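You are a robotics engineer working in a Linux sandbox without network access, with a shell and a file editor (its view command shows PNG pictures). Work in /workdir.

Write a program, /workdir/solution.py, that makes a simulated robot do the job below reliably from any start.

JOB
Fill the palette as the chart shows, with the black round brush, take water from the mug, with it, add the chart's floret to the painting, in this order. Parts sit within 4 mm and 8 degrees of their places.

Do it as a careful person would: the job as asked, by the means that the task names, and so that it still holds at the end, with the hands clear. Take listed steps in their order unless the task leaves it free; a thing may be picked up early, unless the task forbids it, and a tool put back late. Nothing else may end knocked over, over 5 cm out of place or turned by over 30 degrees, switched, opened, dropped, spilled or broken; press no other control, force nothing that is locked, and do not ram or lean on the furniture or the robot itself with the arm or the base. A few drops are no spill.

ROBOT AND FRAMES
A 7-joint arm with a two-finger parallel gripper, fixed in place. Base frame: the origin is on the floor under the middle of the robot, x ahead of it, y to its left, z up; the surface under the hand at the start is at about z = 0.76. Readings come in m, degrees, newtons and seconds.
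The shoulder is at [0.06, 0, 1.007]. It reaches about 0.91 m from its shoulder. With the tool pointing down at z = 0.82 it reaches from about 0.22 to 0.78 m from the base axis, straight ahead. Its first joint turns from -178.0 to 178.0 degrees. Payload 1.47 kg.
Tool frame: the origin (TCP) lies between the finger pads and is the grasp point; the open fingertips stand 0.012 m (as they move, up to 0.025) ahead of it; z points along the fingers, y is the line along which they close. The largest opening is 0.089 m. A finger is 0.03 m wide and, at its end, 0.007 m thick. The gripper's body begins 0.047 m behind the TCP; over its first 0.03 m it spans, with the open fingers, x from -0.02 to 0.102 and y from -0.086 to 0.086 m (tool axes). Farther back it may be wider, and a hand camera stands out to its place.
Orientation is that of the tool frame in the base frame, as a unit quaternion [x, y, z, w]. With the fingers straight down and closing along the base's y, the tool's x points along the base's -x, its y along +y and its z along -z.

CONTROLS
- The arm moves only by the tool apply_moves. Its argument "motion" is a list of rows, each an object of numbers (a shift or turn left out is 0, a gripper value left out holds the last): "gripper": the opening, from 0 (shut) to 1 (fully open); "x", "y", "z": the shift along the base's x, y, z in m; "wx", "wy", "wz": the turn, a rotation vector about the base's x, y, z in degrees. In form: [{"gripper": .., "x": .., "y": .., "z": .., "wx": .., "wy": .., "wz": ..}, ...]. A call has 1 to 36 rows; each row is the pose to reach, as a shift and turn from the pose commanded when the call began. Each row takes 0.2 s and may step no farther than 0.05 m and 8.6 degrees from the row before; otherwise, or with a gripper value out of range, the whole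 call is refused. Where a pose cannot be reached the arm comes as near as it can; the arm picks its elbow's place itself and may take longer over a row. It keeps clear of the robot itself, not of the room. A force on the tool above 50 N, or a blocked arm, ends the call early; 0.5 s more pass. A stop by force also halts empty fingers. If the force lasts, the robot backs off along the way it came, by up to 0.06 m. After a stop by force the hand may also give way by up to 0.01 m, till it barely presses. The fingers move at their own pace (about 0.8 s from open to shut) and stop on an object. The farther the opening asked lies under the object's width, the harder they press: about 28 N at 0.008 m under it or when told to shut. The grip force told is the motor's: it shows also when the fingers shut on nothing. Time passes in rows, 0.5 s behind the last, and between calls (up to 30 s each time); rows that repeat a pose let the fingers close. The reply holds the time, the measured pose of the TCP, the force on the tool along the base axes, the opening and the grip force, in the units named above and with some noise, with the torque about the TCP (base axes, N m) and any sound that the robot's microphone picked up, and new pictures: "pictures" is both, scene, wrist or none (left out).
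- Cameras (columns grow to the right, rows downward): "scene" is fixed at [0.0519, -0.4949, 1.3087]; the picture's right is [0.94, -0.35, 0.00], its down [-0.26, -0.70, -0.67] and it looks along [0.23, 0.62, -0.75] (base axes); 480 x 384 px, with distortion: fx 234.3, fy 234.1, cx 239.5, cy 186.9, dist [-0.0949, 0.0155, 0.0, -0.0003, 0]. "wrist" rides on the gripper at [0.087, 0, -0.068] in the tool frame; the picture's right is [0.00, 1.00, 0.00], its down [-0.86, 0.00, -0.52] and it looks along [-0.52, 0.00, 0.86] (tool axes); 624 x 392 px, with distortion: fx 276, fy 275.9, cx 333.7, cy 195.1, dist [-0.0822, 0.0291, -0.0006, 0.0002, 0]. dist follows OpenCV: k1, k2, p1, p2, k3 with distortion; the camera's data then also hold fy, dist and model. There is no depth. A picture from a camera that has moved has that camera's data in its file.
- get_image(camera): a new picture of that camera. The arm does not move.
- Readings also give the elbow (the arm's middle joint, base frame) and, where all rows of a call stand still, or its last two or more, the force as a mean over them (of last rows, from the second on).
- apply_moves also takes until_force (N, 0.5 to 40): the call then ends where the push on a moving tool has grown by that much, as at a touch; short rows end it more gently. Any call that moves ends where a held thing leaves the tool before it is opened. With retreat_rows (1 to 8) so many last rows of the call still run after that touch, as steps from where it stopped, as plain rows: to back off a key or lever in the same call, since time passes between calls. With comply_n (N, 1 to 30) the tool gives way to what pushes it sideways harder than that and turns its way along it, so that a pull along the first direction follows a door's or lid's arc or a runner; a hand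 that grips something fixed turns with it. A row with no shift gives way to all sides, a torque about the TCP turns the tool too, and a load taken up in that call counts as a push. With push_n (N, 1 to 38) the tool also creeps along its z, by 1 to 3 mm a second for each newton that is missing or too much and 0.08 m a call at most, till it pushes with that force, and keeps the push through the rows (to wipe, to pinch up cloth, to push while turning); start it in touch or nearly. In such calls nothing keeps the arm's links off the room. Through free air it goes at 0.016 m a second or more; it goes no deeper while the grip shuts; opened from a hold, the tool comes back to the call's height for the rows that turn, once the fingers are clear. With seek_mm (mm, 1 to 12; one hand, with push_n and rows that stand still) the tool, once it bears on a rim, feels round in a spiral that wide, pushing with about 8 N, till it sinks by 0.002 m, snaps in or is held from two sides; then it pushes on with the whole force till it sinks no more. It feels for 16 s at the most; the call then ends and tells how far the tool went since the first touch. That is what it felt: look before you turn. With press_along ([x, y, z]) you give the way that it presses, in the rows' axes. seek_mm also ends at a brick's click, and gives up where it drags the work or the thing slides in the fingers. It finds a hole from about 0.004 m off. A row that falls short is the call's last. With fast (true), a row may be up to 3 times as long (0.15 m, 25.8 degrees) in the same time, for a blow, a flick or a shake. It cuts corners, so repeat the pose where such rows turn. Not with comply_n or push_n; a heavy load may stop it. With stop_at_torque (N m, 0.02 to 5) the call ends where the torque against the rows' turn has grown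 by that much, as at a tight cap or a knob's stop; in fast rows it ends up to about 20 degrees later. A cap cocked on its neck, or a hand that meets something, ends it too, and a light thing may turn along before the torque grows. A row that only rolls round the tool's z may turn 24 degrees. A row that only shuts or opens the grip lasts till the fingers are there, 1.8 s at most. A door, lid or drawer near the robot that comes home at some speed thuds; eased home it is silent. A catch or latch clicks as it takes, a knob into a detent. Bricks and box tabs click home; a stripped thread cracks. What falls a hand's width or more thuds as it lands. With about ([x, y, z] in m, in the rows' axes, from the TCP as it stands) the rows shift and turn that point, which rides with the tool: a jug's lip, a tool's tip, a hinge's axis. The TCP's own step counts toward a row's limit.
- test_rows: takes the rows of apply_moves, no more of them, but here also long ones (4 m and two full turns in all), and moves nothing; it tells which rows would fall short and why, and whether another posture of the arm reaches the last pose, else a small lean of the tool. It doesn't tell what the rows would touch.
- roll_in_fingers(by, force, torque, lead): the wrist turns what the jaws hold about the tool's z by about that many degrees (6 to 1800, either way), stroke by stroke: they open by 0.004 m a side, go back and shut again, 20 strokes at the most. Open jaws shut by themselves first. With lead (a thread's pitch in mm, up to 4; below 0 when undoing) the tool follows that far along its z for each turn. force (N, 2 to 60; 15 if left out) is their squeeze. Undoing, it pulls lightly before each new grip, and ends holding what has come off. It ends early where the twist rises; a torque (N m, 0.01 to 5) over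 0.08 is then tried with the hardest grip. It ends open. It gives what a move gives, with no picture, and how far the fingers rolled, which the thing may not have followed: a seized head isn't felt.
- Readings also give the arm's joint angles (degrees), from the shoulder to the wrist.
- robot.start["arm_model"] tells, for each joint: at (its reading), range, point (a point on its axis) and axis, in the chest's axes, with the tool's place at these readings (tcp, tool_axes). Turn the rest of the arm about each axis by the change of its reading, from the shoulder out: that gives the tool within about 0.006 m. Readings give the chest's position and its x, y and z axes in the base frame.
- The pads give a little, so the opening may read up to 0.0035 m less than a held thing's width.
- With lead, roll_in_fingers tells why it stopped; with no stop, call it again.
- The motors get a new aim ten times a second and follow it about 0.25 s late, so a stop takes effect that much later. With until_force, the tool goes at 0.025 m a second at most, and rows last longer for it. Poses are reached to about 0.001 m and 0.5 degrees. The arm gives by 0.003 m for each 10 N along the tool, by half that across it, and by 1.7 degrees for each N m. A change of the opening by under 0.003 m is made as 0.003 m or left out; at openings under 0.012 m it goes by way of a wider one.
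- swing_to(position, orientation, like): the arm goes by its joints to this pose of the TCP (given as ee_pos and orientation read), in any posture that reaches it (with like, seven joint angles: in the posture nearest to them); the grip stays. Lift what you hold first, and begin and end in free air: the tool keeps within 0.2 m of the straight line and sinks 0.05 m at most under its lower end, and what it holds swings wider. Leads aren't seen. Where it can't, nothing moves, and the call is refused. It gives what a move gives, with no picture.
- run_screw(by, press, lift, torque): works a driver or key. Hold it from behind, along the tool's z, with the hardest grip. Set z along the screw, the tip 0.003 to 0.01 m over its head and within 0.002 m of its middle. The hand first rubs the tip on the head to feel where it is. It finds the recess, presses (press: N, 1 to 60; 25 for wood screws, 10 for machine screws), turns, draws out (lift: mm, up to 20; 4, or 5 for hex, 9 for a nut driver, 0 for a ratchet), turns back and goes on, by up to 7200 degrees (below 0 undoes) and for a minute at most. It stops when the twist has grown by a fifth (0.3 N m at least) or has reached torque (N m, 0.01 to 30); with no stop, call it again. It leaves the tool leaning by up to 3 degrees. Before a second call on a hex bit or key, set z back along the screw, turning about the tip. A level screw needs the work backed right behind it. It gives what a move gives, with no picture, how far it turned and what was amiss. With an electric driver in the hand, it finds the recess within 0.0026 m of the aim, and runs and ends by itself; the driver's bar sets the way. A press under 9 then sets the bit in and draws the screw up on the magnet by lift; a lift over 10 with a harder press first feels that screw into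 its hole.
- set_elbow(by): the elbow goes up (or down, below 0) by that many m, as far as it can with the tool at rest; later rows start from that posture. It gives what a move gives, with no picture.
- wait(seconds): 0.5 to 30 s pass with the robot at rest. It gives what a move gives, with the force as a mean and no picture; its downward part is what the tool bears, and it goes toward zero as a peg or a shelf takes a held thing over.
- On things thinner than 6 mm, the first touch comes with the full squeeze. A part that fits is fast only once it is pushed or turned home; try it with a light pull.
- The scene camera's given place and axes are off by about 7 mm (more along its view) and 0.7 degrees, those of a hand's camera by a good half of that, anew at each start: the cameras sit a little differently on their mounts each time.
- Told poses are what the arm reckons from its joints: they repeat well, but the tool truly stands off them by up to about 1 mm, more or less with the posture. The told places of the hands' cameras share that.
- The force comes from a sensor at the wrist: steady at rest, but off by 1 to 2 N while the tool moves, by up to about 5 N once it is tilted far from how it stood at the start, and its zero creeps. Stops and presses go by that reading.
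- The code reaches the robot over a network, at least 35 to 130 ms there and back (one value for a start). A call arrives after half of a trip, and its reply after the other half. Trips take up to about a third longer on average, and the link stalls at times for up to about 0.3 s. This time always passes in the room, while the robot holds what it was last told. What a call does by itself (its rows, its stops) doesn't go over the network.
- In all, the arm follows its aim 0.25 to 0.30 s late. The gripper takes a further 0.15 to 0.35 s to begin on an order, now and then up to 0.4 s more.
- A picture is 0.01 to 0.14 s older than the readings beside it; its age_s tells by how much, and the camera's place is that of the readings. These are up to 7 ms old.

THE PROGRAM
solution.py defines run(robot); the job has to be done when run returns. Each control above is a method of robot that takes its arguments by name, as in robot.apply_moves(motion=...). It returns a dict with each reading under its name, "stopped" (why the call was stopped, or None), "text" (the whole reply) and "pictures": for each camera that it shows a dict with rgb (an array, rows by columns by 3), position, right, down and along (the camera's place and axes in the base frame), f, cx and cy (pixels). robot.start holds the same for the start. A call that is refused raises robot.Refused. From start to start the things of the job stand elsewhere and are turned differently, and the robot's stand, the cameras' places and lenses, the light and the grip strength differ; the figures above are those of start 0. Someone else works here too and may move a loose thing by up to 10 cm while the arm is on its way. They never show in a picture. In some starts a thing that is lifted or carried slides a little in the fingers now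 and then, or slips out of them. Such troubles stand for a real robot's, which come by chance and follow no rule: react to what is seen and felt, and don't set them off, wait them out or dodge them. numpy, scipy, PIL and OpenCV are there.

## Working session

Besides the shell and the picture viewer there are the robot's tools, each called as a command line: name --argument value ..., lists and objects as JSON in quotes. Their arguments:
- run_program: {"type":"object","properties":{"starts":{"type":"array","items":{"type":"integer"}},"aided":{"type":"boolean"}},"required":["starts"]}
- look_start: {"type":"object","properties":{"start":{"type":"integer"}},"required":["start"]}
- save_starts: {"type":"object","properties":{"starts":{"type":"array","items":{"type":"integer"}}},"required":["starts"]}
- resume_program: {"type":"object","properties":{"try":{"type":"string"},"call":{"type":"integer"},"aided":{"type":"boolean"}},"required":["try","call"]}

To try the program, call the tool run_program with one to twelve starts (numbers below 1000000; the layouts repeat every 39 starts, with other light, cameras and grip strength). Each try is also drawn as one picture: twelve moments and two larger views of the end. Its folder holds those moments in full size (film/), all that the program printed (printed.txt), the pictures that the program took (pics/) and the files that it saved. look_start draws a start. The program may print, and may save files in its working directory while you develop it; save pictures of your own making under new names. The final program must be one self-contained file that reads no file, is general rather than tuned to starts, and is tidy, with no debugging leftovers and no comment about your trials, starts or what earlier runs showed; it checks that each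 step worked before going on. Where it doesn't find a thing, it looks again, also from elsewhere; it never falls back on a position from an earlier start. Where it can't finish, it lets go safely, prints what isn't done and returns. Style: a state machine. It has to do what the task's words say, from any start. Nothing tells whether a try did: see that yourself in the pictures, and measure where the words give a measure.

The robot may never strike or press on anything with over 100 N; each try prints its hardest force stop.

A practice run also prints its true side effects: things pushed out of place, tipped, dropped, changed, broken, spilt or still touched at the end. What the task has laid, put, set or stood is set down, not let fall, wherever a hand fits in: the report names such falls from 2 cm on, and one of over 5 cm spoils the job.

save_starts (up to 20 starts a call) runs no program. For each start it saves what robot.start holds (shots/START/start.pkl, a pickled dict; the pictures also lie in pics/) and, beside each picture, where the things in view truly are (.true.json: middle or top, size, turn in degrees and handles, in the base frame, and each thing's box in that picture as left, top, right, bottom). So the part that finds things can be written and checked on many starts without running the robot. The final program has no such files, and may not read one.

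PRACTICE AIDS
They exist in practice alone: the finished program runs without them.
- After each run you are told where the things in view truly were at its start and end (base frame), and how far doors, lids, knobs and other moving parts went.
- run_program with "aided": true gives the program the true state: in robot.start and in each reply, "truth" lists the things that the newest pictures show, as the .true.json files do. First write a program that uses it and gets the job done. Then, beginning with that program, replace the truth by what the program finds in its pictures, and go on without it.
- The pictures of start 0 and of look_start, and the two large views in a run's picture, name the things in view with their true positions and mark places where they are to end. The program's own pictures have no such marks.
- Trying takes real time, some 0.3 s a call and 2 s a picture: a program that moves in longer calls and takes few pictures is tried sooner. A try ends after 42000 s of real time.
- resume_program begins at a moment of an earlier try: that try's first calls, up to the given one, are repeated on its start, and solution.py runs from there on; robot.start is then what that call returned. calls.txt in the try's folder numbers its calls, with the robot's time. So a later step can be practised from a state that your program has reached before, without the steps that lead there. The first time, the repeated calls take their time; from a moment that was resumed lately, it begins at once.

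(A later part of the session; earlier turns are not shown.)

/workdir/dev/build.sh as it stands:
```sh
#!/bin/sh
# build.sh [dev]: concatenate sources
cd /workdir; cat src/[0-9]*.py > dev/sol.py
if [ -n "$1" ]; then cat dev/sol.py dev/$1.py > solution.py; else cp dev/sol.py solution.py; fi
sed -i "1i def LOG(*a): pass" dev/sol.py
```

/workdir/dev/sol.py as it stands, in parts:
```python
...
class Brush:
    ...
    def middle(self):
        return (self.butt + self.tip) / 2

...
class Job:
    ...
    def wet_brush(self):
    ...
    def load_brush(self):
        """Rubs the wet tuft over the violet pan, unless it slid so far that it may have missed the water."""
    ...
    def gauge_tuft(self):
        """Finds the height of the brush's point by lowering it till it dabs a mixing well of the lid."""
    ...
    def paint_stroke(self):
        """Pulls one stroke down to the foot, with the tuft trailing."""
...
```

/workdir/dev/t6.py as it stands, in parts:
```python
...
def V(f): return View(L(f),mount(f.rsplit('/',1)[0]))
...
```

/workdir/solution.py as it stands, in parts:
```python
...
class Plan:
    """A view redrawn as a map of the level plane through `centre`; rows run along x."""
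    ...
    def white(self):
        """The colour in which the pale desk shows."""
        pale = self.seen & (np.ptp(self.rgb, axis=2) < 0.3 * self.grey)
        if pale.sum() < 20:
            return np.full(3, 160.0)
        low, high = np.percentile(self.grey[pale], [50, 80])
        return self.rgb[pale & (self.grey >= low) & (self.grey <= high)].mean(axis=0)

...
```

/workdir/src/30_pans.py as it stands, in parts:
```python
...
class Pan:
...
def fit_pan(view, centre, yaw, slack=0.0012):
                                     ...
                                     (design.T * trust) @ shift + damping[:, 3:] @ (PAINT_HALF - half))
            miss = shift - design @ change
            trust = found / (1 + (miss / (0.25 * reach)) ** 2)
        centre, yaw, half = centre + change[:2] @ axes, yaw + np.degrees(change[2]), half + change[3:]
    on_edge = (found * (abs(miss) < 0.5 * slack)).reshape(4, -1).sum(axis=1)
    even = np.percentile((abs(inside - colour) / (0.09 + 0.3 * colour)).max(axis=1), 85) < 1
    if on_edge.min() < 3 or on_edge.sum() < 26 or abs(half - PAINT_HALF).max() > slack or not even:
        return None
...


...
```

```bash
cd /workdir && sed -n 300,600p src/80_job.py; cat dev/rec.py; cat dev/florets.py; cat dev/t6.py | head -60
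```

```text
            axes = self.aim_at_pan(heading, back)
            arm.move(arm.rise(hover[2]), (hover, axes), opening=opening)
            arm.touch(at_height(hover, self.desk_z), 0.0)
            arm.set_opening(PAN_SQUEEZE, lift=0.0007 + finger_reach(0.02) - finger_reach(opening))
            LOG('  grip', turn, back, (arm.place[2] - self.desk_z - PAN_GRIP_DEPTH) * 1e3, arm.opening)
            if arm.holds:
                return State.SET_PAN_DOWN
        raise Trouble("the pan is not to be gripped")

    def set_pan_down(self):
        """Stands the held pan on the bare desk, from where it can be gripped afresh."""
        arm = self.arm
        heading = self.palette.yaw
        if arm.opening > 0.025:
            heading += np.copysign(90, bearing(arm.axes[:, 0]))
        over = at_height(self.spare, max(arm.place[2] + 0.014, self.desk_z + CARRY))
        arm.move(arm.rise(over[2]), (over, tool_axes(heading, PAN_LEAN)), pace=0.03)
        arm.touch(self.spare, 0.0)
        arm.set_opening(arm.opening + 0.012)
        self.doubted.discard(self.slot)
        self.rescues = 0
        return State.FIND_PANS

    # ---- taking up the brush

    def locate_sheet(self):
        """The painting, and a map of it."""
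        def finder(view):
            sheet = find_sheet(view, self.desk_z)
            return (sheet, Plan(view, sheet.centre, 0.11, 0.001)) if sheet else None

        found = self.search(finder, self.palette.place([0.16, -0.07, 0]), 0.32)
        if found is None:
            raise Trouble("the painting is not to be seen")
        return found

    def bare_paper(self, sheet, plan):
        """The roomiest bare spot of the painting that an upright tool reaches."""
        points, room = plan.bare_spots(sheet.margin(plan.points) > 0)
        too_far = np.maximum(np.linalg.norm((points - SHOULDER)[:, :2], axis=1) - 0.72, 0)
        if self.brush_rest:
            room = np.minimum(room, abs(np.cross(points - self.brush_rest.butt, self.brush_rest.way)[:, 2]))
        best = (room - 0.5 * too_far).argmax()
        LOG('sheet', sheet.centre * 1e3, sheet.yaw, points[best] * 1e3, room[best])
        if room[best] < 0.02:
            raise Trouble("the painting has no bare place for the floret")
        return points[best]

    def feel_paper(self):
        arm = self.arm
        sheet, plan = self.locate_sheet()
        spot = self.bare_paper(sheet, plan)
        arm.raise_elbow()
        arm.point = FINGER_CORNER
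        axes = tool_axes(bearing(spot), PAN_LEAN)
        arm.move((spot + 0.05 * UP, axes), opening=PAN_SQUEEZE)
        heights = []
        for _ in range(3):
            arm.move((spot + 0.007 * UP, axes), pace=0.015)
            heights.append(arm.touch(spot, 0.008))
        LOG('paper', np.array(heights) * 1e3, spot * 1e3, self.desk_z * 1e3)
        if abs(np.median(heights)) > 0.005:
            raise Trouble("the paper is not to be felt")
        self.paper_z = spot[2] + np.median(heights)
        return State.GRIP_BRUSH

    def locate_brush(self):
        z = self.desk_z + 0.013
        brush = self.search(lambda view: find_brush(view, z), self.palette.place([0.1, 0.0, 0]), 0.3)
        if brush is None:
            raise Trouble("the black brush is not to be seen")
        return brush

    def grip_brush(self):
        arm = self.arm
        arm.move(arm.rise(self.desk_z + OVER_ALL), opening=PAN_SQUEEZE)
        brush = self.locate_brush()
        heading = wrap(bearing(brush.way), 180)
        views = [arm.look_at(brush.middle + spin(heading) @ [-0.058, side, 0], 0.27, heading)
                 for side in (-0.085, 0.085)]
        sightings = [trace_brush(view, brush.middle, heading) for view in views]
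        if not all(sightings):
            raise Trouble("the brush is not where it was")
        brush = cross_sightings(views, sightings)
        LOG('brush', brush.butt * 1e3, brush.tip * 1e3)
        grip = brush.butt + GRIP_TO_BUTT * brush.way
        axes = tool_axes(bearing(brush.way), BRUSH_LEAN)
        arm.point = BRUSH_GRIP
        arm.move((at_height(grip, arm.place[2]), axes), (grip + 0.022 * UP, None), opening=BRUSH_OPENING)
        met = arm.feel(grip, pace=0.002)
        LOG('gripb', met, (arm.place - grip) * 1e3)
        if arm.place[2] > grip[2] + 0.010:
            raise Trouble("the fingers do not get down beside the brush")
        arm.set_opening(0.0, lift=0.001 * met)
        if not arm.holds:
            raise Trouble("the fingers missed the brush")
        self.brush_rest, self.brush_out = self.brush_rest or brush, True
        self.grip, self.tip = (np.array([grip, brush.tip]) - arm.tcp) @ arm.axes * [1, 0, 1]
        arm.move(arm.rise(self.desk_z + 0.06), pace=0.015)
        return State.WET_BRUSH if self.strokes else State.PUT_BRUSH_BACK

    def carry_tuft(self, goal, axes):
        """Takes the brush's point up, across and down to `goal`, and looks."""
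        arm = self.arm
        arm.point = self.tip
        z = max(goal[2], arm.place[2])
        view = arm.move(arm.rise(z), (at_height(goal, z), axes), (goal, None), pace=0.03, look=True)
        if not arm.holds:
            raise Trouble("the brush slipped out of the fingers")
        return view

    def sight_tuft(self, goal, heading):
        """Finds the brush's point anew, over pale ground about `goal`; tells how far it has slid."""
        for x, y in ((0, 0), (0, 0.014), (0, -0.014), (0.025, 0), (0.05, 0.014), (-0.02, 0.028)):
            view = self.carry_tuft(goal + spin(heading) @ [x, y, 0], tool_axes(heading, 0))
            pixel = tuft_pixel(view, view.project(self.arm.place))
            if pixel is not None:
                break
        else:
            raise Trouble("the brush's point is not to be seen")
        eye, ray = view.to_tool(view.eye), view.rays(pixel) @ view.tool
        nearest = eye + (self.grip - eye) @ ray * ray
        tip = nearest + ray * np.sqrt(abs(sum((self.tip - self.grip) ** 2 - (nearest - self.grip) ** 2)))
        tip[1] = 0
        slid = np.linalg.norm(tip - self.tip)
        LOG('tuft', pixel, tip * 1e3, slid * 1e3)
        self.arm.point = self.tip = tip
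        return slid

    def sight_over_lid(self):
        """Locates the palette and sights the tuft over a clean spot of its lid: that spot, the slide."""
        for _ in range(2):
            view = self.carry_tuft(self.palette.place([0.09, -0.03, 0.045]), tool_axes(self.palette.yaw, 0))
            if self.locate_palette(view):
                self.arm.raise_elbow()
                well = cleanest_well(view, self.palette)
                return well, self.sight_tuft(well + 0.035 * UP, self.palette.yaw)
        raise Trouble("the palette is not where it was")

    # ---- water and paint

    def plan_dip(self, mug):
        """The tool's axes, and the places of the brush's point over the mug and in its water."""
        heading, sunk = bearing(mug - SHOULDER), MUG_HEIGHT - WATER_HEIGHT + DIP
        entry = at_height(mug - 0.012 * toward(heading), self.desk_z + MUG_HEIGHT + 0.03)
        for lean in range(8, 20, 2):
            axes = tool_axes(heading, lean)
            way = axes @ unit(self.tip - self.grip)
            dip = at_height(mug - way / way[2] * (sunk / 2 + 0.002), self.desk_z + MUG_HEIGHT - sunk)
            if all(reachable(point - axes @ self.tip, axes) for point in (entry, dip)):
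                break
        return axes, entry, dip

    def wet_brush(self):
        arm = self.arm
        self.sight_over_lid()
        mug = self.search(lambda view: find_mug(view, self.desk_z), self.palette.place([0.19, -0.08, 0]), 0.34)
        for _ in range(3):
            if mug is None:
                raise Trouble("the mug is not to be seen")
            axes, entry, dip = self.plan_dip(mug)
            aim, mug = mug, find_mug(self.carry_tuft(entry, axes), self.desk_z)
            LOG('mug', aim * 1e3, None if mug is None else mug * 1e3, np.degrees(np.arcsin(axes[2, 0])))
            if mug is not None and apart(aim, mug) < 0.008:
                break
        else:
            raise Trouble("the mug is not where it was")
        dip = self.plan_dip(mug)[2]
        met = arm.feel(dip, pace=0.004)
        LOG('dip', met, (arm.place - dip) * 1e3)
        self.wet = arm.holds and not met and arm.place[2] < dip[2] + DIP / 3
        arm.move((entry, None), pace=0.01)
        if not self.wet:
            raise Trouble("the tuft did not get into the water")
        return State.LOAD_BRUSH

    def load_brush(self):
        """Rubs the wet tuft over the violet pan, unless it slid so far that it may have missed the water."""
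        if self.sight_over_lid()[1] > 0.012:
            return State.WET_BRUSH
        face = self.palette.slot(self.violet) + SEATED_FACE * UP
        rub = [(face + spin(self.palette.yaw) @ [x, 0, z], None)
               for x, z in ((0.007, 0.004), (0.004, -0.0025), (-0.007, -0.0025), (-0.007, 0.004))]
        self.arm.move((face + 0.02 * UP, None))
        self.arm.move(*rub * 2, pace=0.003)
        return State.GAUGE_TUFT

    def gauge_tuft(self):
        """Finds the height of the brush's point by lowering it till it dabs a mixing well of the lid."""
        arm = self.arm
        well = self.sight_over_lid()[0]
        pixels = []
        for height in (0.011, *np.arange(0.0036, -0.007, -0.0006)):
            view = arm.move((well + height * UP, tool_axes(self.palette.yaw, 0)), pace=0.003, look=True)
            pixels.append(tuft_pixel(view, view.project(arm.place)))
            LOG('  g', round(height * 1e3, 2), round((view.from_tool(self.tip)[2] - well[2]) * 1e3, 2), pixels[-1])
            if pixels[0] is None:
                raise Trouble("the brush's point is not to be seen")
            if pixels[-1] is None or abs(pixels[-1][1] - pixels[0][1]) > 1.2:
                break
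        else:
            raise Trouble("the tuft does not touch the lid")
        sight = self.tip - arm.mount[:3] * [1, 0, 1]
        self.tip = self.tip + sight * height / sight[2]
        LOG('tip', self.tip * 1e3, arm.reply['joint angles'])
        if len(pixels) == 2:
            raise Trouble("the tuft met the lid early")
        return State.PLAN_FLORET

    # ---- the floret

    def plan_floret(self):
        """Chooses the floret's foot; that of a begun floret goes with the painting."""
        sheet, plan = self.locate_sheet()
        if len(self.strokes) == len(FAN):
            self.foot = at_height(self.bare_paper(sheet, plan), self.paper_z)
        elif apart(sheet.centre, self.sheet.centre) > 0.005:
            self.foot = sheet.centre + spin(sheet.yaw - self.sheet.yaw) @ (self.foot - self.sheet.centre)
        self.sheet = sheet
        return State.PAINT_STROKE

    def paint_stroke(self):
        """Pulls one stroke down to the foot, with the tuft trailing."""
        arm, yaw = self.arm, self.sheet.yaw + self.strokes[0]
        heading = (yaw + self.sheet.yaw) / 2
        hover = self.foot - 0.009 * toward(heading) + 0.03 * UP
        if self.sight_tuft(hover, heading) > STEADY:
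            return State.GAUGE_TUFT
        line = [(self.foot + run * toward(yaw) + z * UP, tool_axes(heading, 0)) for run, z in (
            (STROKE_LENGTH + 0.005, 0.005), (STROKE_LENGTH - PRESS, -PRESS), (0, -PRESS), (0, 0.005))]
        arm.move(line[0], pace=0.006)
        arm.move(*line[1:], pace=0.0025)
        LOG('foot', self.foot * 1e3, yaw)
        length = stroke_length(self.carry_tuft(hover, tool_axes(heading, 6)), self.foot, yaw)
        LOG('stroke', length, arm.reply['joint angles'])
        if length < 0.010:
            raise Trouble("a stroke left too short a line")
        self.strokes.pop(0)
        return State.PAINT_STROKE if self.strokes else State.PUT_BRUSH_BACK

    # ---- clearing away

    def lay_brush(self):
        """Lays the brush where it first lay, butt first, so that the tuft stays off the paper."""
        arm, rest = self.arm, self.brush_rest
        held = self.tip - self.grip
        lean = 91.5 + max(rest.slope, 0) - np.degrees(np.arctan2(held[0], held[2]))
        grip = rest.tip - rest.way * np.linalg.norm(held)
        arm.point = self.grip
        z = max(arm.place[2], self.desk_z + 0.06)
        arm.move(arm.rise(z), (at_height(grip, z), tool_axes(bearing(rest.way), min(lean, 66))),
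                 (grip + 0.012 * UP, None), pace=0.02)
        met = arm.feel(grip - 0.012 * UP, force=2.5)
        LOG('down', met, (arm.place - grip) * 1e3, lean)
        arm.set_opening(BRUSH_OPENING)
        arm.move(arm.rise(self.desk_z + 0.06), pace=0.015)

    def put_brush_back(self):
        if self.arm.holds:
            self.sight_tuft(self.foot - 0.009 * toward(self.sheet.yaw) + 0.045 * UP, self.sheet.yaw)
            self.lay_brush()
        brush, rest = self.locate_brush(), self.brush_rest
        LOG('back', (brush.middle - rest.middle) * 1e3, bearing(brush.way) - bearing(rest.way))
        if apart(brush.middle, rest.middle) > 0.03 or brush.way @ rest.way < 0.94:
            raise Trouble("the brush does not lie in its place")
        self.brush_out = False
        return State.FIND_PANS

    def let_go(self):
        """Sets down what the fingers hold when the job cannot go on."""
        if self.arm.holds and self.brush_out:
            self.lay_brush()
            self.brush_out = False
        elif self.arm.holds:
            self.set_pan_down()
        return State.RETREAT

    def retreat(self):
        self.arm.move(self.arm.rise(self.desk_z + OVER_ALL))
        return State.DONE


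def run(robot):
    job, state = Job(robot), State.FIND_PALETTE
    while state is not State.DONE:
        try:
            state = getattr(job, state.name.lower())()
        except (Trouble, robot.Refused) as trouble:
            print(f"{state.name}: {trouble}")
            state = job.recover(state)
    print(f"Not done: {', '.join(job.undone())}." if job.undone() else "The job is done.")

import pickle, sys
np.set_printoptions(suppress=True,precision=2,linewidth=170)
_log=open('log.txt','w'); _n=[0,0]
def LOG(*a): print(f'[{_n[0]},{_n[1]}]',*a,file=_log,flush=True)
class Rec:
    def __init__(s,r):
        s.r=r; s.start=r.start; s.Refused=r.Refused
    def __getattr__(s,k):
        def f(**kw):
            _n[1]+=1
            o=getattr(s.r,k)(**kw)
            if o.get('pictures'):
                fr=sys._getframe(); tag='x'
                while fr:
                    if fr.f_code.co_name.upper() in State.__members__: tag=fr.f_code.co_name
                    fr=fr.f_back
                _n[0]+=1; pickle.dump(o,open(f'{_n[0]:03d}_{tag}.pkl','wb'))
            return o
        return f
_run=run; _print=print
def print(*a,**k):
    if not k: LOG('PRINT',*a); _print(f'[{_n[0]}]',*a)
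    else: _print(*a,**k)
def run(robot): _run(Rec(robot))
# florets.py dirs: rectified crop of floret after the last stroke + final views
from t6 import *
ims=[]
for d in sys.argv[1:]:
    fs=sorted(glob.glob(d+'/*paint_stroke.pkl'))
    if not fs: continue
    v=View(L(fs[-1]),mount(d)); c=v.on_level(np.array([v.middle[0],38.]),.7697)
    p=Plan(v,c,0.022,0.00015); im=p.rgb[::-1,::-1]; im=np.clip(im*220/np.median(im),0,255).astype(np.uint8)[...,::-1].copy()
    cv2.putText(im,d.split('start')[1],(4,18),0,.6,(0,0,0),1); cv2.line(im,(5,285),(5+67,285),(0,0,0),2)
    ims.append(im)
while len(ims)%6: ims.append(ims[0]*0)
cv2.imwrite('v/a.png',np.vstack([np.hstack(ims[i:i+6]) for i in range(0,len(ims),6)]))
import pickle,glob,time,sys,re,collections
from sol import *
np.set_printoptions(suppress=True,precision=3,linewidth=170)
L=lambda f:pickle.load(open(f,'rb'))
def mount(d):
    try: m=np.array(re.search(r'cal \[(.*?)\]',open(d+'/log.txt').read()).group(1).split(),float)/1e3
    except Exception: m=np.zeros(6)
    if m[0]>.05: return m
    t=np.mean([told_mount(L(f)) for f in sorted(glob.glob(d+'/*.pkl'))[:8]],axis=0); R=Rotation.from_rotvec(t[3:])
    return np.r_[t[:3]+R.apply(m[:3]),(R*Rotation.from_rotvec(m[3:])).as_rotvec()]
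import functools; mount=functools.lru_cache(mount)
def V(f): return View(L(f),mount(f.rsplit('/',1)[0]))
if __name__=='__main__':
  C={};miss=collections.Counter();crops=[];fps=[]
  for f in sorted(sum([glob.glob(a) for a in sys.argv[1:]],[])):
    r=L(f); v=View(r,mount(f.rsplit('/',1)[0]))
    T={t['name']:t for t in r['truth'] if t['name'].endswith('pan')}
    pans=find_pans(v,at_height(v.eye,.76+PAN_HEIGHT),(0.22,0.3)); got=set()
    crop=lambda c:cv2.resize(cv2.getRectSubPix(v.rgb.astype(np.uint8),(50,50),tuple(map(float,v.project(np.array(c))))),None,fx=3,fy=3,interpolation=cv2.INTER_CUBIC)
    for q in pans:
        n=min(T,key=lambda n:apart(T[n]['centre'],q.centre))
        if apart(T[n]['centre'],q.centre)>0.012: print('FP',f[5:],q.centre,q.colour,q.half*1e3);fps.append(crop(q.centre));continue
        got.add(n); C.setdefault(n,[]).append(np.r_[q.colour,q.half*1e3])
    for n,t in T.items():
        c=at_height(t['centre'],.769)
        if n not in got and v.shows(c+np.array([[a,b,0] for a in(-.018,0,.018) for b in(-.014,0,.014)])).all() and (abs(c-v.eye)[:2]<[.2,.28]).all(): miss[n]+=1; crops.append(crop(c))
  for n,c in C.items(): c=np.array(c); print(n[:10],len(c),'miss',miss[n],c.mean(0),c.std(0))
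  print(miss)
  ims=(crops[::max(1,len(crops)//24)][:24]+[np.zeros((150,150,3),np.uint8)]*24)[:24]+(fps+[np.zeros((150,150,3),np.uint8)]*12)[:12]
  cv2.imwrite('v/a.png',np.vstack([np.hstack(ims[i:i+12]) for i in (0,12,24)])[...,::-1])
  tones=read_chart(V('runs/009_start1/001_chart.pkl'))[0]
  names='lemon,yellow o,orange,scarlet,rose,violet,ultra,turq,sap,burnt,blue,lamp'.split(',')
  for i,k in enumerate(names):
    c=np.array([v for n,v in C.items() if n.startswith(k)][0])[:,:3]
    g=colour_gaps(tones,c).T
    print(k,g[:,i].mean().round(2),g[:,i].max().round(2),(np.delete(g,i,1).min(1)-g[:,i]).min().round(2),end=' | ')
```

```bash
cd /workdir && python3 - <<'E'
p='src/30_pans.py'; s=open(p).read()
s=s.replace("""    return Pan(centre, float(yaw), inside.mean(axis=0), half)""","""    colour = inside.mean(axis=0) * white / Plan(view, centre, 0.15, 0.003).white()
    return Pan(centre, float(yaw), colour, half)""")
open(p,'w').write(s)
E
grep -n "white" src/30_pans.py; sh dev/build.sh rec && python3 -c "import ast;ast.parse(open('solution.py').read())"; ls runs | tail -12
```

```text
11:    colour: np.ndarray  # as a share of white
23:    white = Plan(view, centre, 0.05, 0.002).white()
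26:        inside = view.colour(centre + core * PAINT_HALF @ axes) / white
32:        paler = np.sqrt(np.maximum((across / white - colour) @ weights / weights.sum(), 0) + 0.1)
50:    colour = inside.mean(axis=0) * white / Plan(view, centre, 0.15, 0.003).white()
60:def paint_patches(plan, white):
62:    tone = blur(plan.rgb / white.astype(np.float32), 0.0007 / plan.step)
95:    for place, yaw in paint_patches(plan, plan.white()):
012_start1
012_start4
013_start1
013_start4
014_start1
014_start2
014_start5
014_start6
014_start7
014_start8
015_start2
016_start2
```

run_program --starts '[6,9,10,11,12,14]' --aided true

```text
start 6: the program ran to its end; ended at 470 s after 235 calls; force stops 0; side effects: none; picture: runs/017_start6/film.png
truly, at the start (base frame, m): lemon yellow paint pan middle [0.526, 0.217, 0.764], turned -81.0 degrees; yellow ochre paint pan middle [0.514, -0.2, 0.764], turned -88.0 degrees; orange paint pan middle [0.46, -0.17, 0.764], turned -94.0 degrees; scarlet paint pan middle [0.596, 0.274, 0.764], turned -99.0 degrees; rose paint pan middle [0.511, -0.137, 0.764], turned -81.0 degrees; violet paint pan middle [0.578, 0.223, 0.764], turned -101.0 degrees; ultramarine paint pan middle [0.569, -0.188, 0.764], turned -79.0 degrees; turquoise paint pan middle [0.426, 0.28, 0.764], turned -77.0 degrees; sap green paint pan middle [0.571, -0.126, 0.764], turned -86.0 degrees; burnt sienna paint pan middle [0.474, 0.225, 0.764], turned -111.0 degrees; blue grey paint pan middle [0.493, 0.268, 0.764], turned -92.0 degrees; lamp black paint pan middle [0.446, -0.115, 0.764], turned -78.0 degrees; black round brush middle [0.705, -0.006, 0.774], turned -57.0 degrees; marbled mug middle [0.717, -0.208, 0.812], turned -102.0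 degrees; begun flower painting middle [0.75, 0.047, 0.769], its own corners [[0.678, 0.125, 0.769], [0.651, 0.009, 0.769], [0.821, -0.031, 0.769], [0.848, 0.085, 0.769]], 100% lying open; graphite pencil middle [0.54, 0.395, 0.764], turned 4.0 degrees
truly, at the end (base frame, m): lemon yellow paint pan middle [0.564, 0.146, 0.766], turned -101.0 degrees; yellow ochre paint pan middle [0.557, 0.107, 0.766], turned -101.0 degrees; orange paint pan middle [0.549, 0.071, 0.766], turned -101.0 degrees; scarlet paint pan middle [0.543, 0.032, 0.766], turned -101.0 degrees; rose paint pan middle [0.535, -0.006, 0.766], turned -101.0 degrees; violet paint pan middle [0.528, -0.043, 0.766], turned -101.0 degrees; ultramarine paint pan middle [0.526, 0.154, 0.766], turned -101.0 degrees; turquoise paint pan middle [0.518, 0.115, 0.766], turned -101.0 degrees; sap green paint pan middle [0.512, 0.078, 0.766], turned -101.0 degrees; burnt sienna paint pan middle [0.505, 0.04, 0.766], turned -101.0 degrees; blue grey paint pan middle [0.498, 0.002, 0.766], turned -101.0 degrees; lamp black paint pan middle [0.49, -0.036, 0.766], turned -101.0 degrees; black round brush middle [0.706, -0.005, 0.774], turned -57.0 degrees; marbled mug middle [0.717, -0.208, 0.812], turned -102.0 degrees; begun flower painting middle [0.75, 0.047, 0.769], its own corners [[0.678, 0.125, 0.769], [0.651, 0.01, 0.769], [0.821, -0.031, 0.769], [0.849, 0.085, 0.769]], 100% lying open; folding palette middle [0.527, 0.055, 0.766], turned -101.0 degrees
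truly, parts that move: palette lid turns from 0 (shut) to 180 (open) degrees: 180 at the start, 180 to 180 on the way, 180 at the end; pad cover turns from 0 (shut) to 184 (open) degrees: -0 at the start, -0 to -0 on the way, -0 at the end; brush tuft turns from 0 (shut) to 75 (open) degrees: 0 at the start, 0 to 0 on the way, 0 at the end
[78] The job is done.

start 9: the program ran to its end; ended at 530 s after 260 calls; force stops 0; side effects: none; picture: runs/017_start9/film.png
truly, at the start (base frame, m): lemon yellow paint pan middle [0.527, 0.207, 0.764], turned -90.0 degrees; yellow ochre paint pan middle [0.497, -0.184, 0.764], turned -85.0 degrees; orange paint pan middle [0.433, -0.177, 0.764], turned -75.0 degrees; scarlet paint pan middle [0.571, 0.26, 0.764], turned -98.0 degrees; rose paint pan middle [0.514, -0.112, 0.764], turned -87.0 degrees; violet paint pan middle [0.604, 0.216, 0.764], turned -79.0 degrees; ultramarine paint pan middle [0.564, -0.175, 0.764], turned -96.0 degrees; turquoise paint pan middle [0.439, 0.271, 0.764], turned -69.0 degrees; sap green paint pan middle [0.582, -0.122, 0.764], turned -79.0 degrees; burnt sienna paint pan middle [0.43, 0.222, 0.764], turned -129.0 degrees; blue grey paint pan middle [0.493, 0.255, 0.764], turned -94.0 degrees; lamp black paint pan middle [0.442, -0.115, 0.764], turned -87.0 degrees; black round brush middle [0.705, -0.006, 0.774], turned -57.0 degrees; marbled mug middle [0.738, -0.178, 0.812], turned -107.0 degrees; begun flower painting middle [0.75, 0.047, 0.769], its own corners [[0.678, 0.125, 0.769], [0.651, 0.009, 0.769], [0.821, -0.031, 0.769], [0.848, 0.085, 0.769]], 100% lying open; eraser middle [0.53, 0.32, 0.766], turned -20.0 degrees
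truly, at the end (base frame, m): lemon yellow paint pan middle [0.564, 0.145, 0.766], turned -101.0 degrees; yellow ochre paint pan middle [0.557, 0.108, 0.766], turned -101.0 degrees; orange paint pan middle [0.549, 0.069, 0.766], turned -100.0 degrees; scarlet paint pan middle [0.542, 0.032, 0.766], turned -101.0 degrees; rose paint pan middle [0.536, -0.007, 0.766], turned -101.0 degrees; violet paint pan middle [0.529, -0.044, 0.766], turned -101.0 degrees; ultramarine paint pan middle [0.525, 0.153, 0.766], turned -101.0 degrees; turquoise paint pan middle [0.518, 0.115, 0.766], turned -101.0 degrees; sap green paint pan middle [0.511, 0.077, 0.766], turned -101.0 degrees; burnt sienna paint pan middle [0.504, 0.04, 0.766], turned -101.0 degrees; blue grey paint pan middle [0.498, 0.001, 0.766], turned -101.0 degrees; lamp black paint pan middle [0.49, -0.036, 0.766], turned -101.0 degrees; black round brush middle [0.708, -0.008, 0.774], turned -57.0 degrees; marbled mug middle [0.738, -0.178, 0.812], turned -107.0 degrees; begun flower painting middle [0.75, 0.048, 0.769], its own corners [[0.676, 0.124, 0.769], [0.652, 0.008, 0.769], [0.824, -0.028, 0.769], [0.848, 0.089, 0.769]], 100% lying open; folding palette middle [0.527, 0.055, 0.766], turned -101.0 degrees
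truly, parts that move: palette lid turns from 0 (shut) to 180 (open) degrees: 180 at the start, 180 to 180 on the way, 180 at the end; pad cover turns from 0 (shut) to 184 (open) degrees: -0 at the start, -0 to -0 on the way, -0 at the end; brush tuft turns from 0 (shut) to 75 (open) degrees: 0 at the start, -0.2 to 0.1 on the way, 0 at the end
[10] GRIP_PAN: the pan is not where it was
[87] The job is done.

start 10: the program ran to its end; ended at 492 s after 236 calls; force stops 0; side effects: none; picture: runs/017_start10/film.png
truly, at the start (base frame, m): lemon yellow paint pan middle [0.506, 0.255, 0.764], turned -93.0 degrees; yellow ochre paint pan middle [0.511, -0.127, 0.764], turned -101.0 degrees; orange paint pan middle [0.463, -0.123, 0.764], turned -101.0 degrees; scarlet paint pan middle [0.571, 0.315, 0.764], turned -96.0 degrees; rose paint pan middle [0.521, -0.083, 0.764], turned -94.0 degrees; violet paint pan middle [0.582, 0.26, 0.764], turned -81.0 degrees; ultramarine paint pan middle [0.581, -0.108, 0.764], turned -97.0 degrees; turquoise paint pan middle [0.44, 0.317, 0.764], turned -98.0 degrees; sap green paint pan middle [0.585, -0.064, 0.764], turned -114.0 degrees; burnt sienna paint pan middle [0.454, 0.273, 0.764], turned -65.0 degrees; blue grey paint pan middle [0.524, 0.298, 0.764], turned -95.0 degrees; lamp black paint pan middle [0.446, -0.062, 0.764], turned -91.0 degrees; black round brush middle [0.705, 0.044, 0.774], turned -57.0 degrees; marbled mug middle [0.73, -0.125, 0.812], turned -98.0 degrees; begun flower painting middle [0.75, 0.097, 0.769], its own corners [[0.678, 0.175, 0.769], [0.651, 0.059, 0.769], [0.821, 0.019, 0.769], [0.848, 0.135, 0.769]], 100% lying open; blotting cloth middle [0.538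, -0.287, 0.763], its own corners [[0.446, -0.208, 0.763], [0.458, -0.375, 0.763], [0.625, -0.364, 0.766], [0.613, -0.198, 0.763]], 100% lying open
truly, at the end (base frame, m): lemon yellow paint pan middle [0.565, 0.194, 0.766], turned -100.0 degrees; yellow ochre paint pan middle [0.558, 0.156, 0.766], turned -101.0 degrees; orange paint pan middle [0.551, 0.119, 0.766], turned -101.0 degrees; scarlet paint pan middle [0.543, 0.08, 0.766], turned -100.0 degrees; rose paint pan middle [0.537, 0.043, 0.766], turned -101.0 degrees; violet paint pan middle [0.531, 0.005, 0.766], turned -101.0 degrees; ultramarine paint pan middle [0.527, 0.202, 0.766], turned -101.0 degrees; turquoise paint pan middle [0.52, 0.163, 0.766], turned -101.0 degrees; sap green paint pan middle [0.513, 0.126, 0.766], turned -100.0 degrees; burnt sienna paint pan middle [0.506, 0.087, 0.766], turned -101.0 degrees; blue grey paint pan middle [0.499, 0.05, 0.766], turned -101.0 degrees; lamp black paint pan middle [0.492, 0.012, 0.766], turned -101.0 degrees; black round brush middle [0.704, 0.044, 0.774], turned -56.0 degrees; marbled mug middle [0.73, -0.125, 0.812], turned -98.0 degrees; begun flower painting middle [0.749, 0.096, 0.769], its own corners [[0.679, 0.176, 0.769], [0.649, 0.06, 0.769], [0.819, 0.017, 0.769], [0.848, 0.132, 0.769]], 100% lying open; folding palette middle [0.528, 0.103, 0.766], turned -100.0 degrees
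truly, parts that move: palette lid turns from 0 (shut) to 180 (open) degrees: 180 at the start, 180 to 180 on the way, 180 at the end; pad cover turns from 0 (shut) to 184 (open) degrees: -0 at the start, -0 to -0 on the way, -0 at the end; brush tuft turns from 0 (shut) to 75 (open) degrees: 0 at the start, -0.1 to 0 on the way, 0 at the end
[80] The job is done.

start 11: the program ran to its end; ended at 541 s after 252 calls; force stops 0; side effects: none; picture: runs/017_start11/film.png
truly, at the start (base frame, m): lemon yellow paint pan middle [0.572, 0.212, 0.764], turned -92.0 degrees; yellow ochre paint pan middle [0.579, -0.163, 0.764], turned -97.0 degrees; orange paint pan middle [0.505, -0.168, 0.764], turned -97.0 degrees; scarlet paint pan middle [0.612, 0.259, 0.764], turned -91.0 degrees; rose paint pan middle [0.575, -0.123, 0.764], turned -101.0 degrees; violet paint pan middle [0.646, 0.208, 0.764], turned -92.0 degrees; ultramarine paint pan middle [0.636, -0.185, 0.764], turned -117.0 degrees; turquoise paint pan middle [0.49, 0.275, 0.764], turned -76.0 degrees; sap green paint pan middle [0.642, -0.135, 0.764], turned -96.0 degrees; burnt sienna paint pan middle [0.486, 0.211, 0.764], turned -80.0 degrees; blue grey paint pan middle [0.555, 0.252, 0.764], turned -101.0 degrees; lamp black paint pan middle [0.487, -0.107, 0.764], turned -104.0 degrees; black round brush middle [0.755, -0.006, 0.774], turned -57.0 degrees; marbled mug middle [0.786, -0.172, 0.812], turned -105.0 degrees; begun flower painting middle [0.8, 0.047, 0.769], its own corners [[0.728, 0.125, 0.769], [0.701, 0.009, 0.769], [0.871, -0.031, 0.769], [0.898, 0.085, 0.769]], 100% lying open; eraser middle [0.58, 0.32, 0.766], turned -20.0 degrees
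truly, at the end (base frame, m): lemon yellow paint pan middle [0.615, 0.146, 0.766], turned -101.0 degrees; yellow ochre paint pan middle [0.608, 0.108, 0.766], turned -101.0 degrees; orange paint pan middle [0.601, 0.07, 0.766], turned -101.0 degrees; scarlet paint pan middle [0.593, 0.033, 0.766], turned -101.0 degrees; rose paint pan middle [0.586, -0.005, 0.766], turned -101.0 degrees; violet paint pan middle [0.58, -0.044, 0.766], turned -101.0 degrees; ultramarine paint pan middle [0.577, 0.153, 0.766], turned -101.0 degrees; turquoise paint pan middle [0.571, 0.114, 0.766], turned -101.0 degrees; sap green paint pan middle [0.563, 0.077, 0.766], turned -100.0 degrees; burnt sienna paint pan middle [0.556, 0.04, 0.766], turned -101.0 degrees; blue grey paint pan middle [0.549, 0.002, 0.766], turned -101.0 degrees; lamp black paint pan middle [0.542, -0.037, 0.766], turned -101.0 degrees; black round brush middle [0.757, -0.006, 0.774], turned -57.0 degrees; marbled mug middle [0.786, -0.172, 0.812], turned -105.0 degrees; begun flower painting middle [0.8, 0.047, 0.769], its own corners [[0.729, 0.125, 0.769], [0.702, 0.009, 0.769], [0.872, -0.03, 0.769], [0.899, 0.086, 0.769]], 100% lying open; folding palette middle [0.578, 0.055, 0.766], turned -101.0 degrees
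truly, parts that move: palette lid turns from 0 (shut) to 180 (open) degrees: 180 at the start, 180 to 180 on the way, 180 at the end; pad cover turns from 0 (shut) to 184 (open) degrees: -0 at the start, -0 to -0 on the way, -0 at the end; brush tuft turns from 0 (shut) to 75 (open) degrees: 0 at the start, -0.4 to 0 on the way, 0 at the end; brush tuft turns from 0 (shut) to 75 (open) degrees: 0 at the start, 0 to 0 on the way, 0 at the end; brush tuft turns from 0 (shut) to 75 (open) degrees: 0 at the start, 0 to 0 on the way, 0 at the end
[44] GRIP_PAN: the fingers missed the pan
[88] The job is done.

start 12: the program ran to its end; ended at 471 s after 230 calls; force stops 0; side effects: none; picture: runs/017_start12/film.png
truly, at the start (base frame, m): lemon yellow paint pan middle [0.55, 0.226, 0.764], turned -81.0 degrees; yellow ochre paint pan middle [0.564, -0.167, 0.764], turned -88.0 degrees; orange paint pan middle [0.477, -0.18, 0.764], turned -63.0 degrees; scarlet paint pan middle [0.62, 0.271, 0.764], turned -94.0 degrees; rose paint pan middle [0.57, -0.123, 0.764], turned -89.0 degrees; violet paint pan middle [0.615, 0.233, 0.764], turned -102.0 degrees; ultramarine paint pan middle [0.641, -0.158, 0.764], turned -84.0 degrees; turquoise paint pan middle [0.491, 0.276, 0.764], turned -83.0 degrees; sap green paint pan middle [0.644, -0.115, 0.764], turned -95.0 degrees; burnt sienna paint pan middle [0.495, 0.208, 0.764], turned -92.0 degrees; blue grey paint pan middle [0.559, 0.265, 0.764], turned -92.0 degrees; lamp black paint pan middle [0.479, -0.125, 0.764], turned -112.0 degrees; black round brush middle [0.755, -0.006, 0.774], turned -57.0 degrees; marbled mug middle [0.791, -0.185, 0.812], turned -94.0 degrees; begun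 flower painting middle [0.799, 0.047, 0.769], its own corners [[0.728, 0.125, 0.769], [0.701, 0.01, 0.769], [0.871, -0.031, 0.769], [0.898, 0.085, 0.769]], 100% lying open; blotting cloth middle [0.588, -0.337, 0.763], its own corners [[0.496, -0.258, 0.763], [0.509, -0.425, 0.763], [0.675, -0.414, 0.766], [0.663, -0.247, 0.763]], 100% lying open
truly, at the end (base frame, m): lemon yellow paint pan middle [0.615, 0.145, 0.766], turned -100.0 degrees; yellow ochre paint pan middle [0.608, 0.108, 0.766], turned -101.0 degrees; orange paint pan middle [0.601, 0.069, 0.766], turned -101.0 degrees; scarlet paint pan middle [0.594, 0.032, 0.766], turned -101.0 degrees; rose paint pan middle [0.587, -0.007, 0.766], turned -101.0 degrees; violet paint pan middle [0.579, -0.044, 0.766], turned -101.0 degrees; ultramarine paint pan middle [0.577, 0.152, 0.766], turned -101.0 degrees; turquoise paint pan middle [0.57, 0.114, 0.766], turned -101.0 degrees; sap green paint pan middle [0.563, 0.077, 0.766], turned -101.0 degrees; burnt sienna paint pan middle [0.555, 0.039, 0.766], turned -101.0 degrees; blue grey paint pan middle [0.548, 0.001, 0.766], turned -101.0 degrees; lamp black paint pan middle [0.541, -0.036, 0.766], turned -101.0 degrees; black round brush middle [0.757, -0.006, 0.774], turned -57.0 degrees; marbled mug middle [0.791, -0.185, 0.812], turned -94.0 degrees; begun flower painting middle [0.799, 0.048, 0.769], its own corners [[0.727, 0.125, 0.769], [0.701, 0.009, 0.769], [0.872, -0.029, 0.769], [0.898, 0.087, 0.769]], 100% lying open; folding palette middle [0.577, 0.054, 0.766], turned -101.0 degrees
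truly, parts that move: palette lid turns from 0 (shut) to 180 (open) degrees: 180 at the start, 180 to 180 on the way, 180 at the end; pad cover turns from 0 (shut) to 184 (open) degrees: -0 at the start, -0 to -0 on the way, -0 at the end; brush tuft turns from 0 (shut) to 75 (open) degrees: -0 at the start, -0 to -0 on the way, 0 at the end
[79] The job is done.

start 14: the program ran to its end; ended at 145 s after 66 calls; force stops 0; side effects: none; picture: runs/017_start14/film.png
truly, at the start (base frame, m): lemon yellow paint pan middle [0.514, 0.327, 0.764], turned -77.0 degrees; yellow ochre paint pan middle [0.519, -0.07, 0.764], turned -56.0 degrees; orange paint pan middle [0.442, -0.08, 0.764], turned -92.0 degrees; scarlet paint pan middle [0.585, 0.358, 0.764], turned -97.0 degrees; rose paint pan middle [0.524, -0.015, 0.764], turned -85.0 degrees; violet paint pan middle [0.565, 0.307, 0.764], turned -81.0 degrees; ultramarine paint pan middle [0.584, -0.083, 0.764], turned -89.0 degrees; turquoise paint pan middle [0.436, 0.353, 0.764], turned -84.0 degrees; sap green paint pan middle [0.599, -0.04, 0.764], turned -123.0 degrees; burnt sienna paint pan middle [0.427, 0.31, 0.764], turned -80.0 degrees; blue grey paint pan middle [0.514, 0.366, 0.764], turned -90.0 degrees; lamp black paint pan middle [0.455, -0.027, 0.764], turned -75.0 degrees; black round brush middle [0.705, 0.094, 0.774], turned -57.0 degrees; marbled mug middle [0.744, -0.091, 0.812], turned -88.0 degrees; begun flower painting middle [0.75, 0.147, 0.769], its own corners [[0.678, 0.225, 0.769], [0.651, 0.109, 0.769], [0.821, 0.069, 0.769], [0.848, 0.185, 0.769]], 100% lying open; eraser middle [0.53, 0.42, 0.766], turned -20.0 degrees
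truly, at the end (base frame, m): lemon yellow paint pan middle [0.514, 0.327, 0.764], turned -77.0 degrees; yellow ochre paint pan middle [0.519, -0.07, 0.764], turned -56.0 degrees; orange paint pan middle [0.442, -0.08, 0.764], turned -92.0 degrees; scarlet paint pan middle [0.585, 0.358, 0.764], turned -97.0 degrees; rose paint pan middle [0.524, -0.015, 0.764], turned -85.0 degrees; violet paint pan middle [0.565, 0.307, 0.764], turned -81.0 degrees; ultramarine paint pan middle [0.584, -0.083, 0.764], turned -89.0 degrees; turquoise paint pan middle [0.436, 0.353, 0.764], turned -84.0 degrees; sap green paint pan middle [0.599, -0.04, 0.764], turned -123.0 degrees; burnt sienna paint pan middle [0.427, 0.31, 0.764], turned -80.0 degrees; blue grey paint pan middle [0.514, 0.366, 0.764], turned -90.0 degrees; lamp black paint pan middle [0.455, -0.027, 0.764], turned -75.0 degrees; black round brush middle [0.705, 0.094, 0.774], turned -57.0 degrees; marbled mug middle [0.744, -0.091, 0.812], turned -88.0 degrees; begun flower painting middle [0.75, 0.147, 0.769], its own corners [[0.678, 0.225, 0.769], [0.651, 0.109, 0.769], [0.821, 0.069, 0.769], [0.848, 0.185, 0.769]], 100% lying open; folding palette middle [0.524, 0.153, 0.766], turned -101.0 degrees
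[5] MEASURE_CAMERA: the views of the palette disagree
[10] MEASURE_CAMERA: the views of the palette disagree
[15] MEASURE_CAMERA: the views of the palette disagree
[20] MEASURE_CAMERA: the views of the palette disagree
[20] Not done: filling the palette, taking water from the mug, painting the floret.
```

```bash
cd /workdir && python3 dev/florets.py runs/017_start{6,9,10,11,12}; cat runs/017_start14/log.txt | head -12; grep -h -A200 "paper" runs/017_start9/log.txt | cut -c1-150 | grep -v "trace\|share"
```

```text
[1,4] share 0.62
[2,5] share 0.82
[2,7] elbow [-32.7, -23.8, 58.0, 154.0, -32.0, 8.0, 70.1]
[3,9] share 0.61
[3,11] elbow [80.7, 19.9, -68.9, 116.4, 22.0, 58.1, 76.2]
[4,13] share 0.92
[5,14] share 0.96
[5,14] PRINT MEASURE_CAMERA: the views of the palette disagree
[5,18] elbow [0.4, -14.5, -0.3, 126.6, -0.2, 67.8, 0.6]
[6,21] share 0.63
[7,22] share 0.83
[7,24] elbow [-34.4, -25.0, 60.4, 154.4, -28.8, 7.2, 68.3]
[55,206] paper [0.68 0.6  0.8 ] [713.33  68.33 768.68] 759.6756304648758
[58,210] brush [628.38 -57.03 771.94] [799.91  53.32 776.2 ]
[58,212] gripb False [ 0.06 -0.01  0.05]
[60,216] tuft [330.14  56.21] [ 73.32   0.   130.23] 1.993429328093779
[63,219] mug [ 747.93 -173.2   832.68] [ 744.89 -162.89  832.68] 8.000000000000002
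[64,220] mug [ 744.89 -162.89  832.68] [ 742.97 -163.54  832.68] 8.0
[64,221] dip False [ 0.08  0.03 -0.09]
[66,224] tuft [329.93  56.63] [ 73.05   0.   130.42] 0.3303630684689487
[68,228] tuft [329.92  56.38] [ 73.21   0.   130.31] 0.1977559596635482
[69,229]   g 11.0 11.02 [330.1  55.6]
[70,230]   g 3.6 3.32 [329.94  55.91]
[71,231]   g 3.0 3.42 [329.98  55.66]
[72,232]   g 2.4 2.42 [329.73  55.48]
[73,233]   g 1.8 2.42 [329.65  55.49]
[74,234]   g 1.2 1.22 [329.6   55.94]
[75,235]   g 0.6 0.12 [329.76  53.82]
[75,235] tip [ 73.17   0.   130.91] [11.0, 4.8, -13.8, 124.6, 1.5, 50.8, 6.9]
[76,236] sheet [749.11  46.86 768.68] -10.0 [716.11  60.86 768.68] 0.05162363799656123
[77,237] tuft [329.09  56.52] [ 73.08   0.   130.97] 0.10949735461437941
[77,239] foot [716.11  60.86 769.36] 32.0
[78,240] stroke 0.011 [16.6, 16.3, -13.8, 106.0, 6.0, 52.2, -10.8]
[79,241] tuft [329.31  56.47] [ 73.11   0.   130.94] 0.03994377132060978
[79,243] foot [716.11  60.86 769.36] 4.0
[80,244] stroke 0.0155 [20.4, 16.8, -14.8, 105.4, 4.1, 52.7, 7.1]
[81,245] tuft [329.83  56.43] [ 73.14   0.   130.92] 0.03499927809084525
[81,247] foot [716.11  60.86 769.36] -24.0
[82,248] stroke 0.0145 [24.1, 18.4, -16.0, 103.2, 3.0, 53.7, 24.7]
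[83,249] tuft [330.02  56.11] [ 73.34   0.   130.78] 0.24971852741313183
[83,251] foot [716.11  60.86 769.36] -52.0
[84,252] stroke 0.0155 [29.2, 22.0, -19.6, 98.4, 3.7, 56.4, 40.1]
[85,253] tuft [330.07  56.27] [ 73.24   0.   130.85] 0.12330418963876513
[85,255] down True [-0.31 -0.14  1.91] 57.54972027223517
[86,258] back [ 1.2  -1.79 -1.39] -0.27059611905414727
[87,259] pans 1 12 12 []
[87,260] PRINT The job is done.
```

View /workdir/v/a.png

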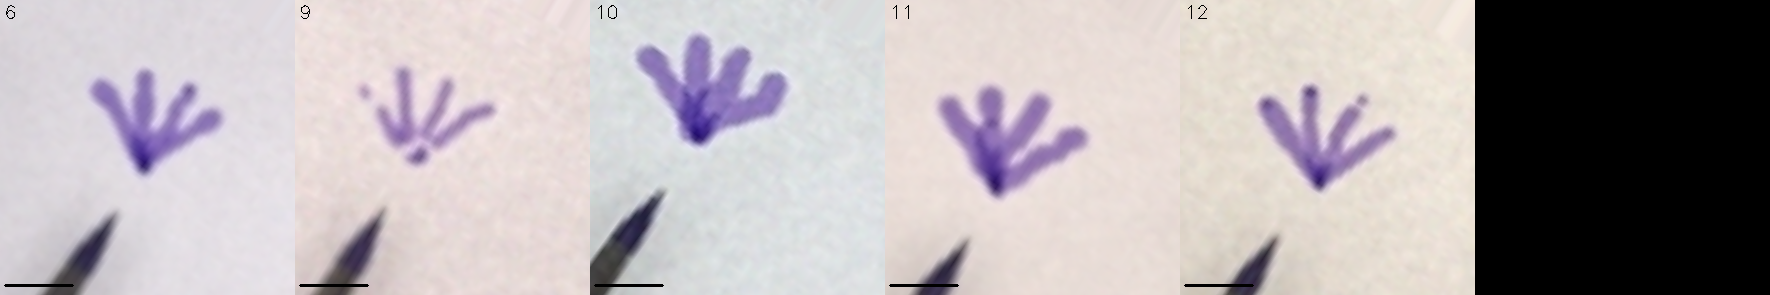

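```bash
cd /workdir; for s in 6 9 10 11 12; do echo == $s; grep -h "paper\|  g \|tip \|fing\| brush\|down" runs/017_start$s/log.txt | cut -c1-120 | awk '/  g /{g[n++]=$0;next}{if(n){print g[0];for(i=(n>4?n-3:1);i<n;i++)print g[i];n=0};print}'; grep touch runs/017_start$s/log.txt | awk '{printf "%.1f ", $4}'; echo;  grep "seat " runs/017_start$s/log.txt | tr -d '[]' | awk '{printf "%.1f ", $5}'; echo; done
```

```text
== 6
[5,19] fing 0.41175158582627824 dz -0.726202667973519
[47,182] paper [0.7  1.01 0.81] [714.6   67.27 769.07] 760.0737595899487
[50,186] brush [626.78 -57.47 772.04] [797.42  54.27 775.63]
[59,203]   g 11.0 11.38 [336.36  53.14]
[64,208]   g 1.2 1.98 [336.2   53.45]
[65,209]   g 0.6 0.88 [336.   53.1]
[66,210]   g 0.0 -0.02 [335.93  50.27]
[66,210] tip [ 73.97   0.   129.81] [11.6, 4.5, -14.4, 125.0, 1.3, 50.5, 7.6]
[76,230] down True [ 0.22  0.31 -0.54] 56.871885862541575
-1.4 -1.5 -1.5 -1.3 -1.3 -1.4 -1.4 -1.3 -1.3 -1.5 -1.3 -1.4 
1.1 0.1 0.3 0.1 0.1 0.3 0.0 0.1 0.1 0.1 0.2 0.1 
== 9
[5,19] fing 0.27998202592134386 dz -0.0028395651120449728
[55,206] paper [0.68 0.6  0.8 ] [713.33  68.33 768.68] 759.6756304648758
[58,210] brush [628.38 -57.03 771.94] [799.91  53.32 776.2 ]
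[69,229]   g 11.0 11.02 [330.1  55.6]
[73,233]   g 1.8 2.42 [329.65  55.49]
[74,234]   g 1.2 1.22 [329.6   55.94]
[75,235]   g 0.6 0.12 [329.76  53.82]
[75,235] tip [ 73.17   0.   130.91] [11.0, 4.8, -13.8, 124.6, 1.5, 50.8, 6.9]
[85,255] down True [-0.31 -0.14  1.91] 57.54972027223517
-2.2 -2.6 -2.2 -2.6 -2.3 -2.6 -2.5 -2.6 -2.5 -2.2 -2.6 -2.3 
-0.1 -0.0 -0.1 -0.1 -0.1 -0.1 0.2 0.4 0.2 0.1 -0.1 0.3 
== 10
[5,19] fing 0.09738366883248109 dz 0.3045892762384428
[48,182] paper [0.89 0.89 0.79] [713.23 118.41 768.88] 759.8797038003298
[51,186] brush [625.41 -10.02 773.19] [794.02 104.79 775.2 ]
[60,203]   g 11.0 10.52 [326.32  54.97]
[66,209]   g 0.6 0.8 [326.31  54.31]
[67,210]   g 0.0 0.7 [326.34  54.56]
[68,211]   g -0.6 -0.3 [326.38  50.4 ]
[68,211] tip [ 73.03   0.   129.7 ] [12.9, 5.0, -9.7, 124.3, 0.8, 50.6, 13.3]
[78,231] down True [0.16 0.23 0.57] 56.7607591574966
-1.5 -2.5 -2.6 -2.4 -2.3 -2.2 -2.4 -2.3 -2.4 -2.5 -2.4 -2.2 
-0.4 -0.2 -0.4 0.2 -0.0 0.1 0.2 0.1 1.4 -0.0 0.1 0.3 -0.0 
== 11
[5,19] fing 0.10442016348242815 dz -0.04952314204464958
[44,158] PRINT GRIP_PAN: the fingers missed the pan
[56,195] paper [0.99 1.09 1.11] [763.7   67.66 769.18] 760.1827764642559
[59,199] brush [677.75 -57.9  772.4 ] [848.24  54.07 775.88]
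[68,219]   g 11.0 11.34 [332.88  62.21]
[74,225]   g 0.6 0.74 [333.04  61.86]
[75,226]   g 0.0 0.74 [333.06  61.65]
[76,227]   g -0.6 -1.16 [332.45  54.56]
[76,227] tip [ 73.59   0.   129.37] [5.4, 14.0, -8.5, 112.6, 2.7, 53.8, 6.4]
[86,247] down True [0.14 0.13 0.6 ] 56.87705770083008
-2.3 -2.1 -2.1 -2.0 -2.2 -1.8 -2.0 -2.0 -2.1 -2.0 -2.0 -2.1 -2.4 
0.2 0.3 0.1 -0.1 0.1 0.1 0.2 0.2 1.8 0.1 0.0 0.3 0.2 
== 12
[5,19] fing -0.04902751222252925 dz 0.2120773392128017
[47,173] paper [0.79 0.91 0.77] [763.64  69.39 769.48] 760.4796849602494
[50,177] brush [677.81 -56.58 773.89] [848.46  55.16 776.82]
[59,197]   g 11.0 10.32 [335.07  60.59]
[65,203]   g 0.6 1.28 [334.97  60.67]
[66,204]   g 0.0 0.18 [334.85  60.17]
[67,205]   g -0.6 -0.82 [334.84  57.15]
[67,205] tip [ 72.95   0.   129.9 ] [7.3, 13.7, -10.3, 113.1, 2.9, 53.3, 6.4]
[77,225] down True [ 0.49 -0.01  0.15] 57.259594604138975
-3.0 -2.0 -1.9 -2.2 -2.2 -2.4 -2.0 -2.1 -2.1 -2.3 -2.2 -2.3 
-0.4 0.1 -0.1 0.1 0.1 0.2 0.1 0.1 -0.1 -0.0 -0.0 0.0 
```

```bash
cd /workdir && cat > dev/g1.py <<'E'
from t6 import *
rows=[]
for d in sys.argv[1:]:
    fs=sorted(glob.glob(d+'/*gauge_tuft.pkl'))[-3:]+sorted(glob.glob(d+'/*paint_stroke.pkl'))[:2]+sorted(glob.glob(d+'/*wet_brush.pkl'))[1:2]+sorted(glob.glob(d+'/*load_brush.pkl'))[1:2]
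    rows.append(np.hstack([cv2.resize(V(f).rgb[20:100,300:360].astype(np.uint8)[...,::-1],None,fx=3,fy=3,interpolation=cv2.INTER_CUBIC) if 0 else cv2.resize(cv2.getRectSubPix(V(f).rgb.astype(np.uint8),(56,56),(float(V(f).middle[0]),62.))[...,::-1],None,fx=4,fy=4,interpolation=cv2.INTER_CUBIC) for f in fs]))
cv2.imwrite('v/a.png',np.vstack(rows))
E
python3 dev/g1.py runs/017_start{6,9,10,12}
```

```text
(no output)
```

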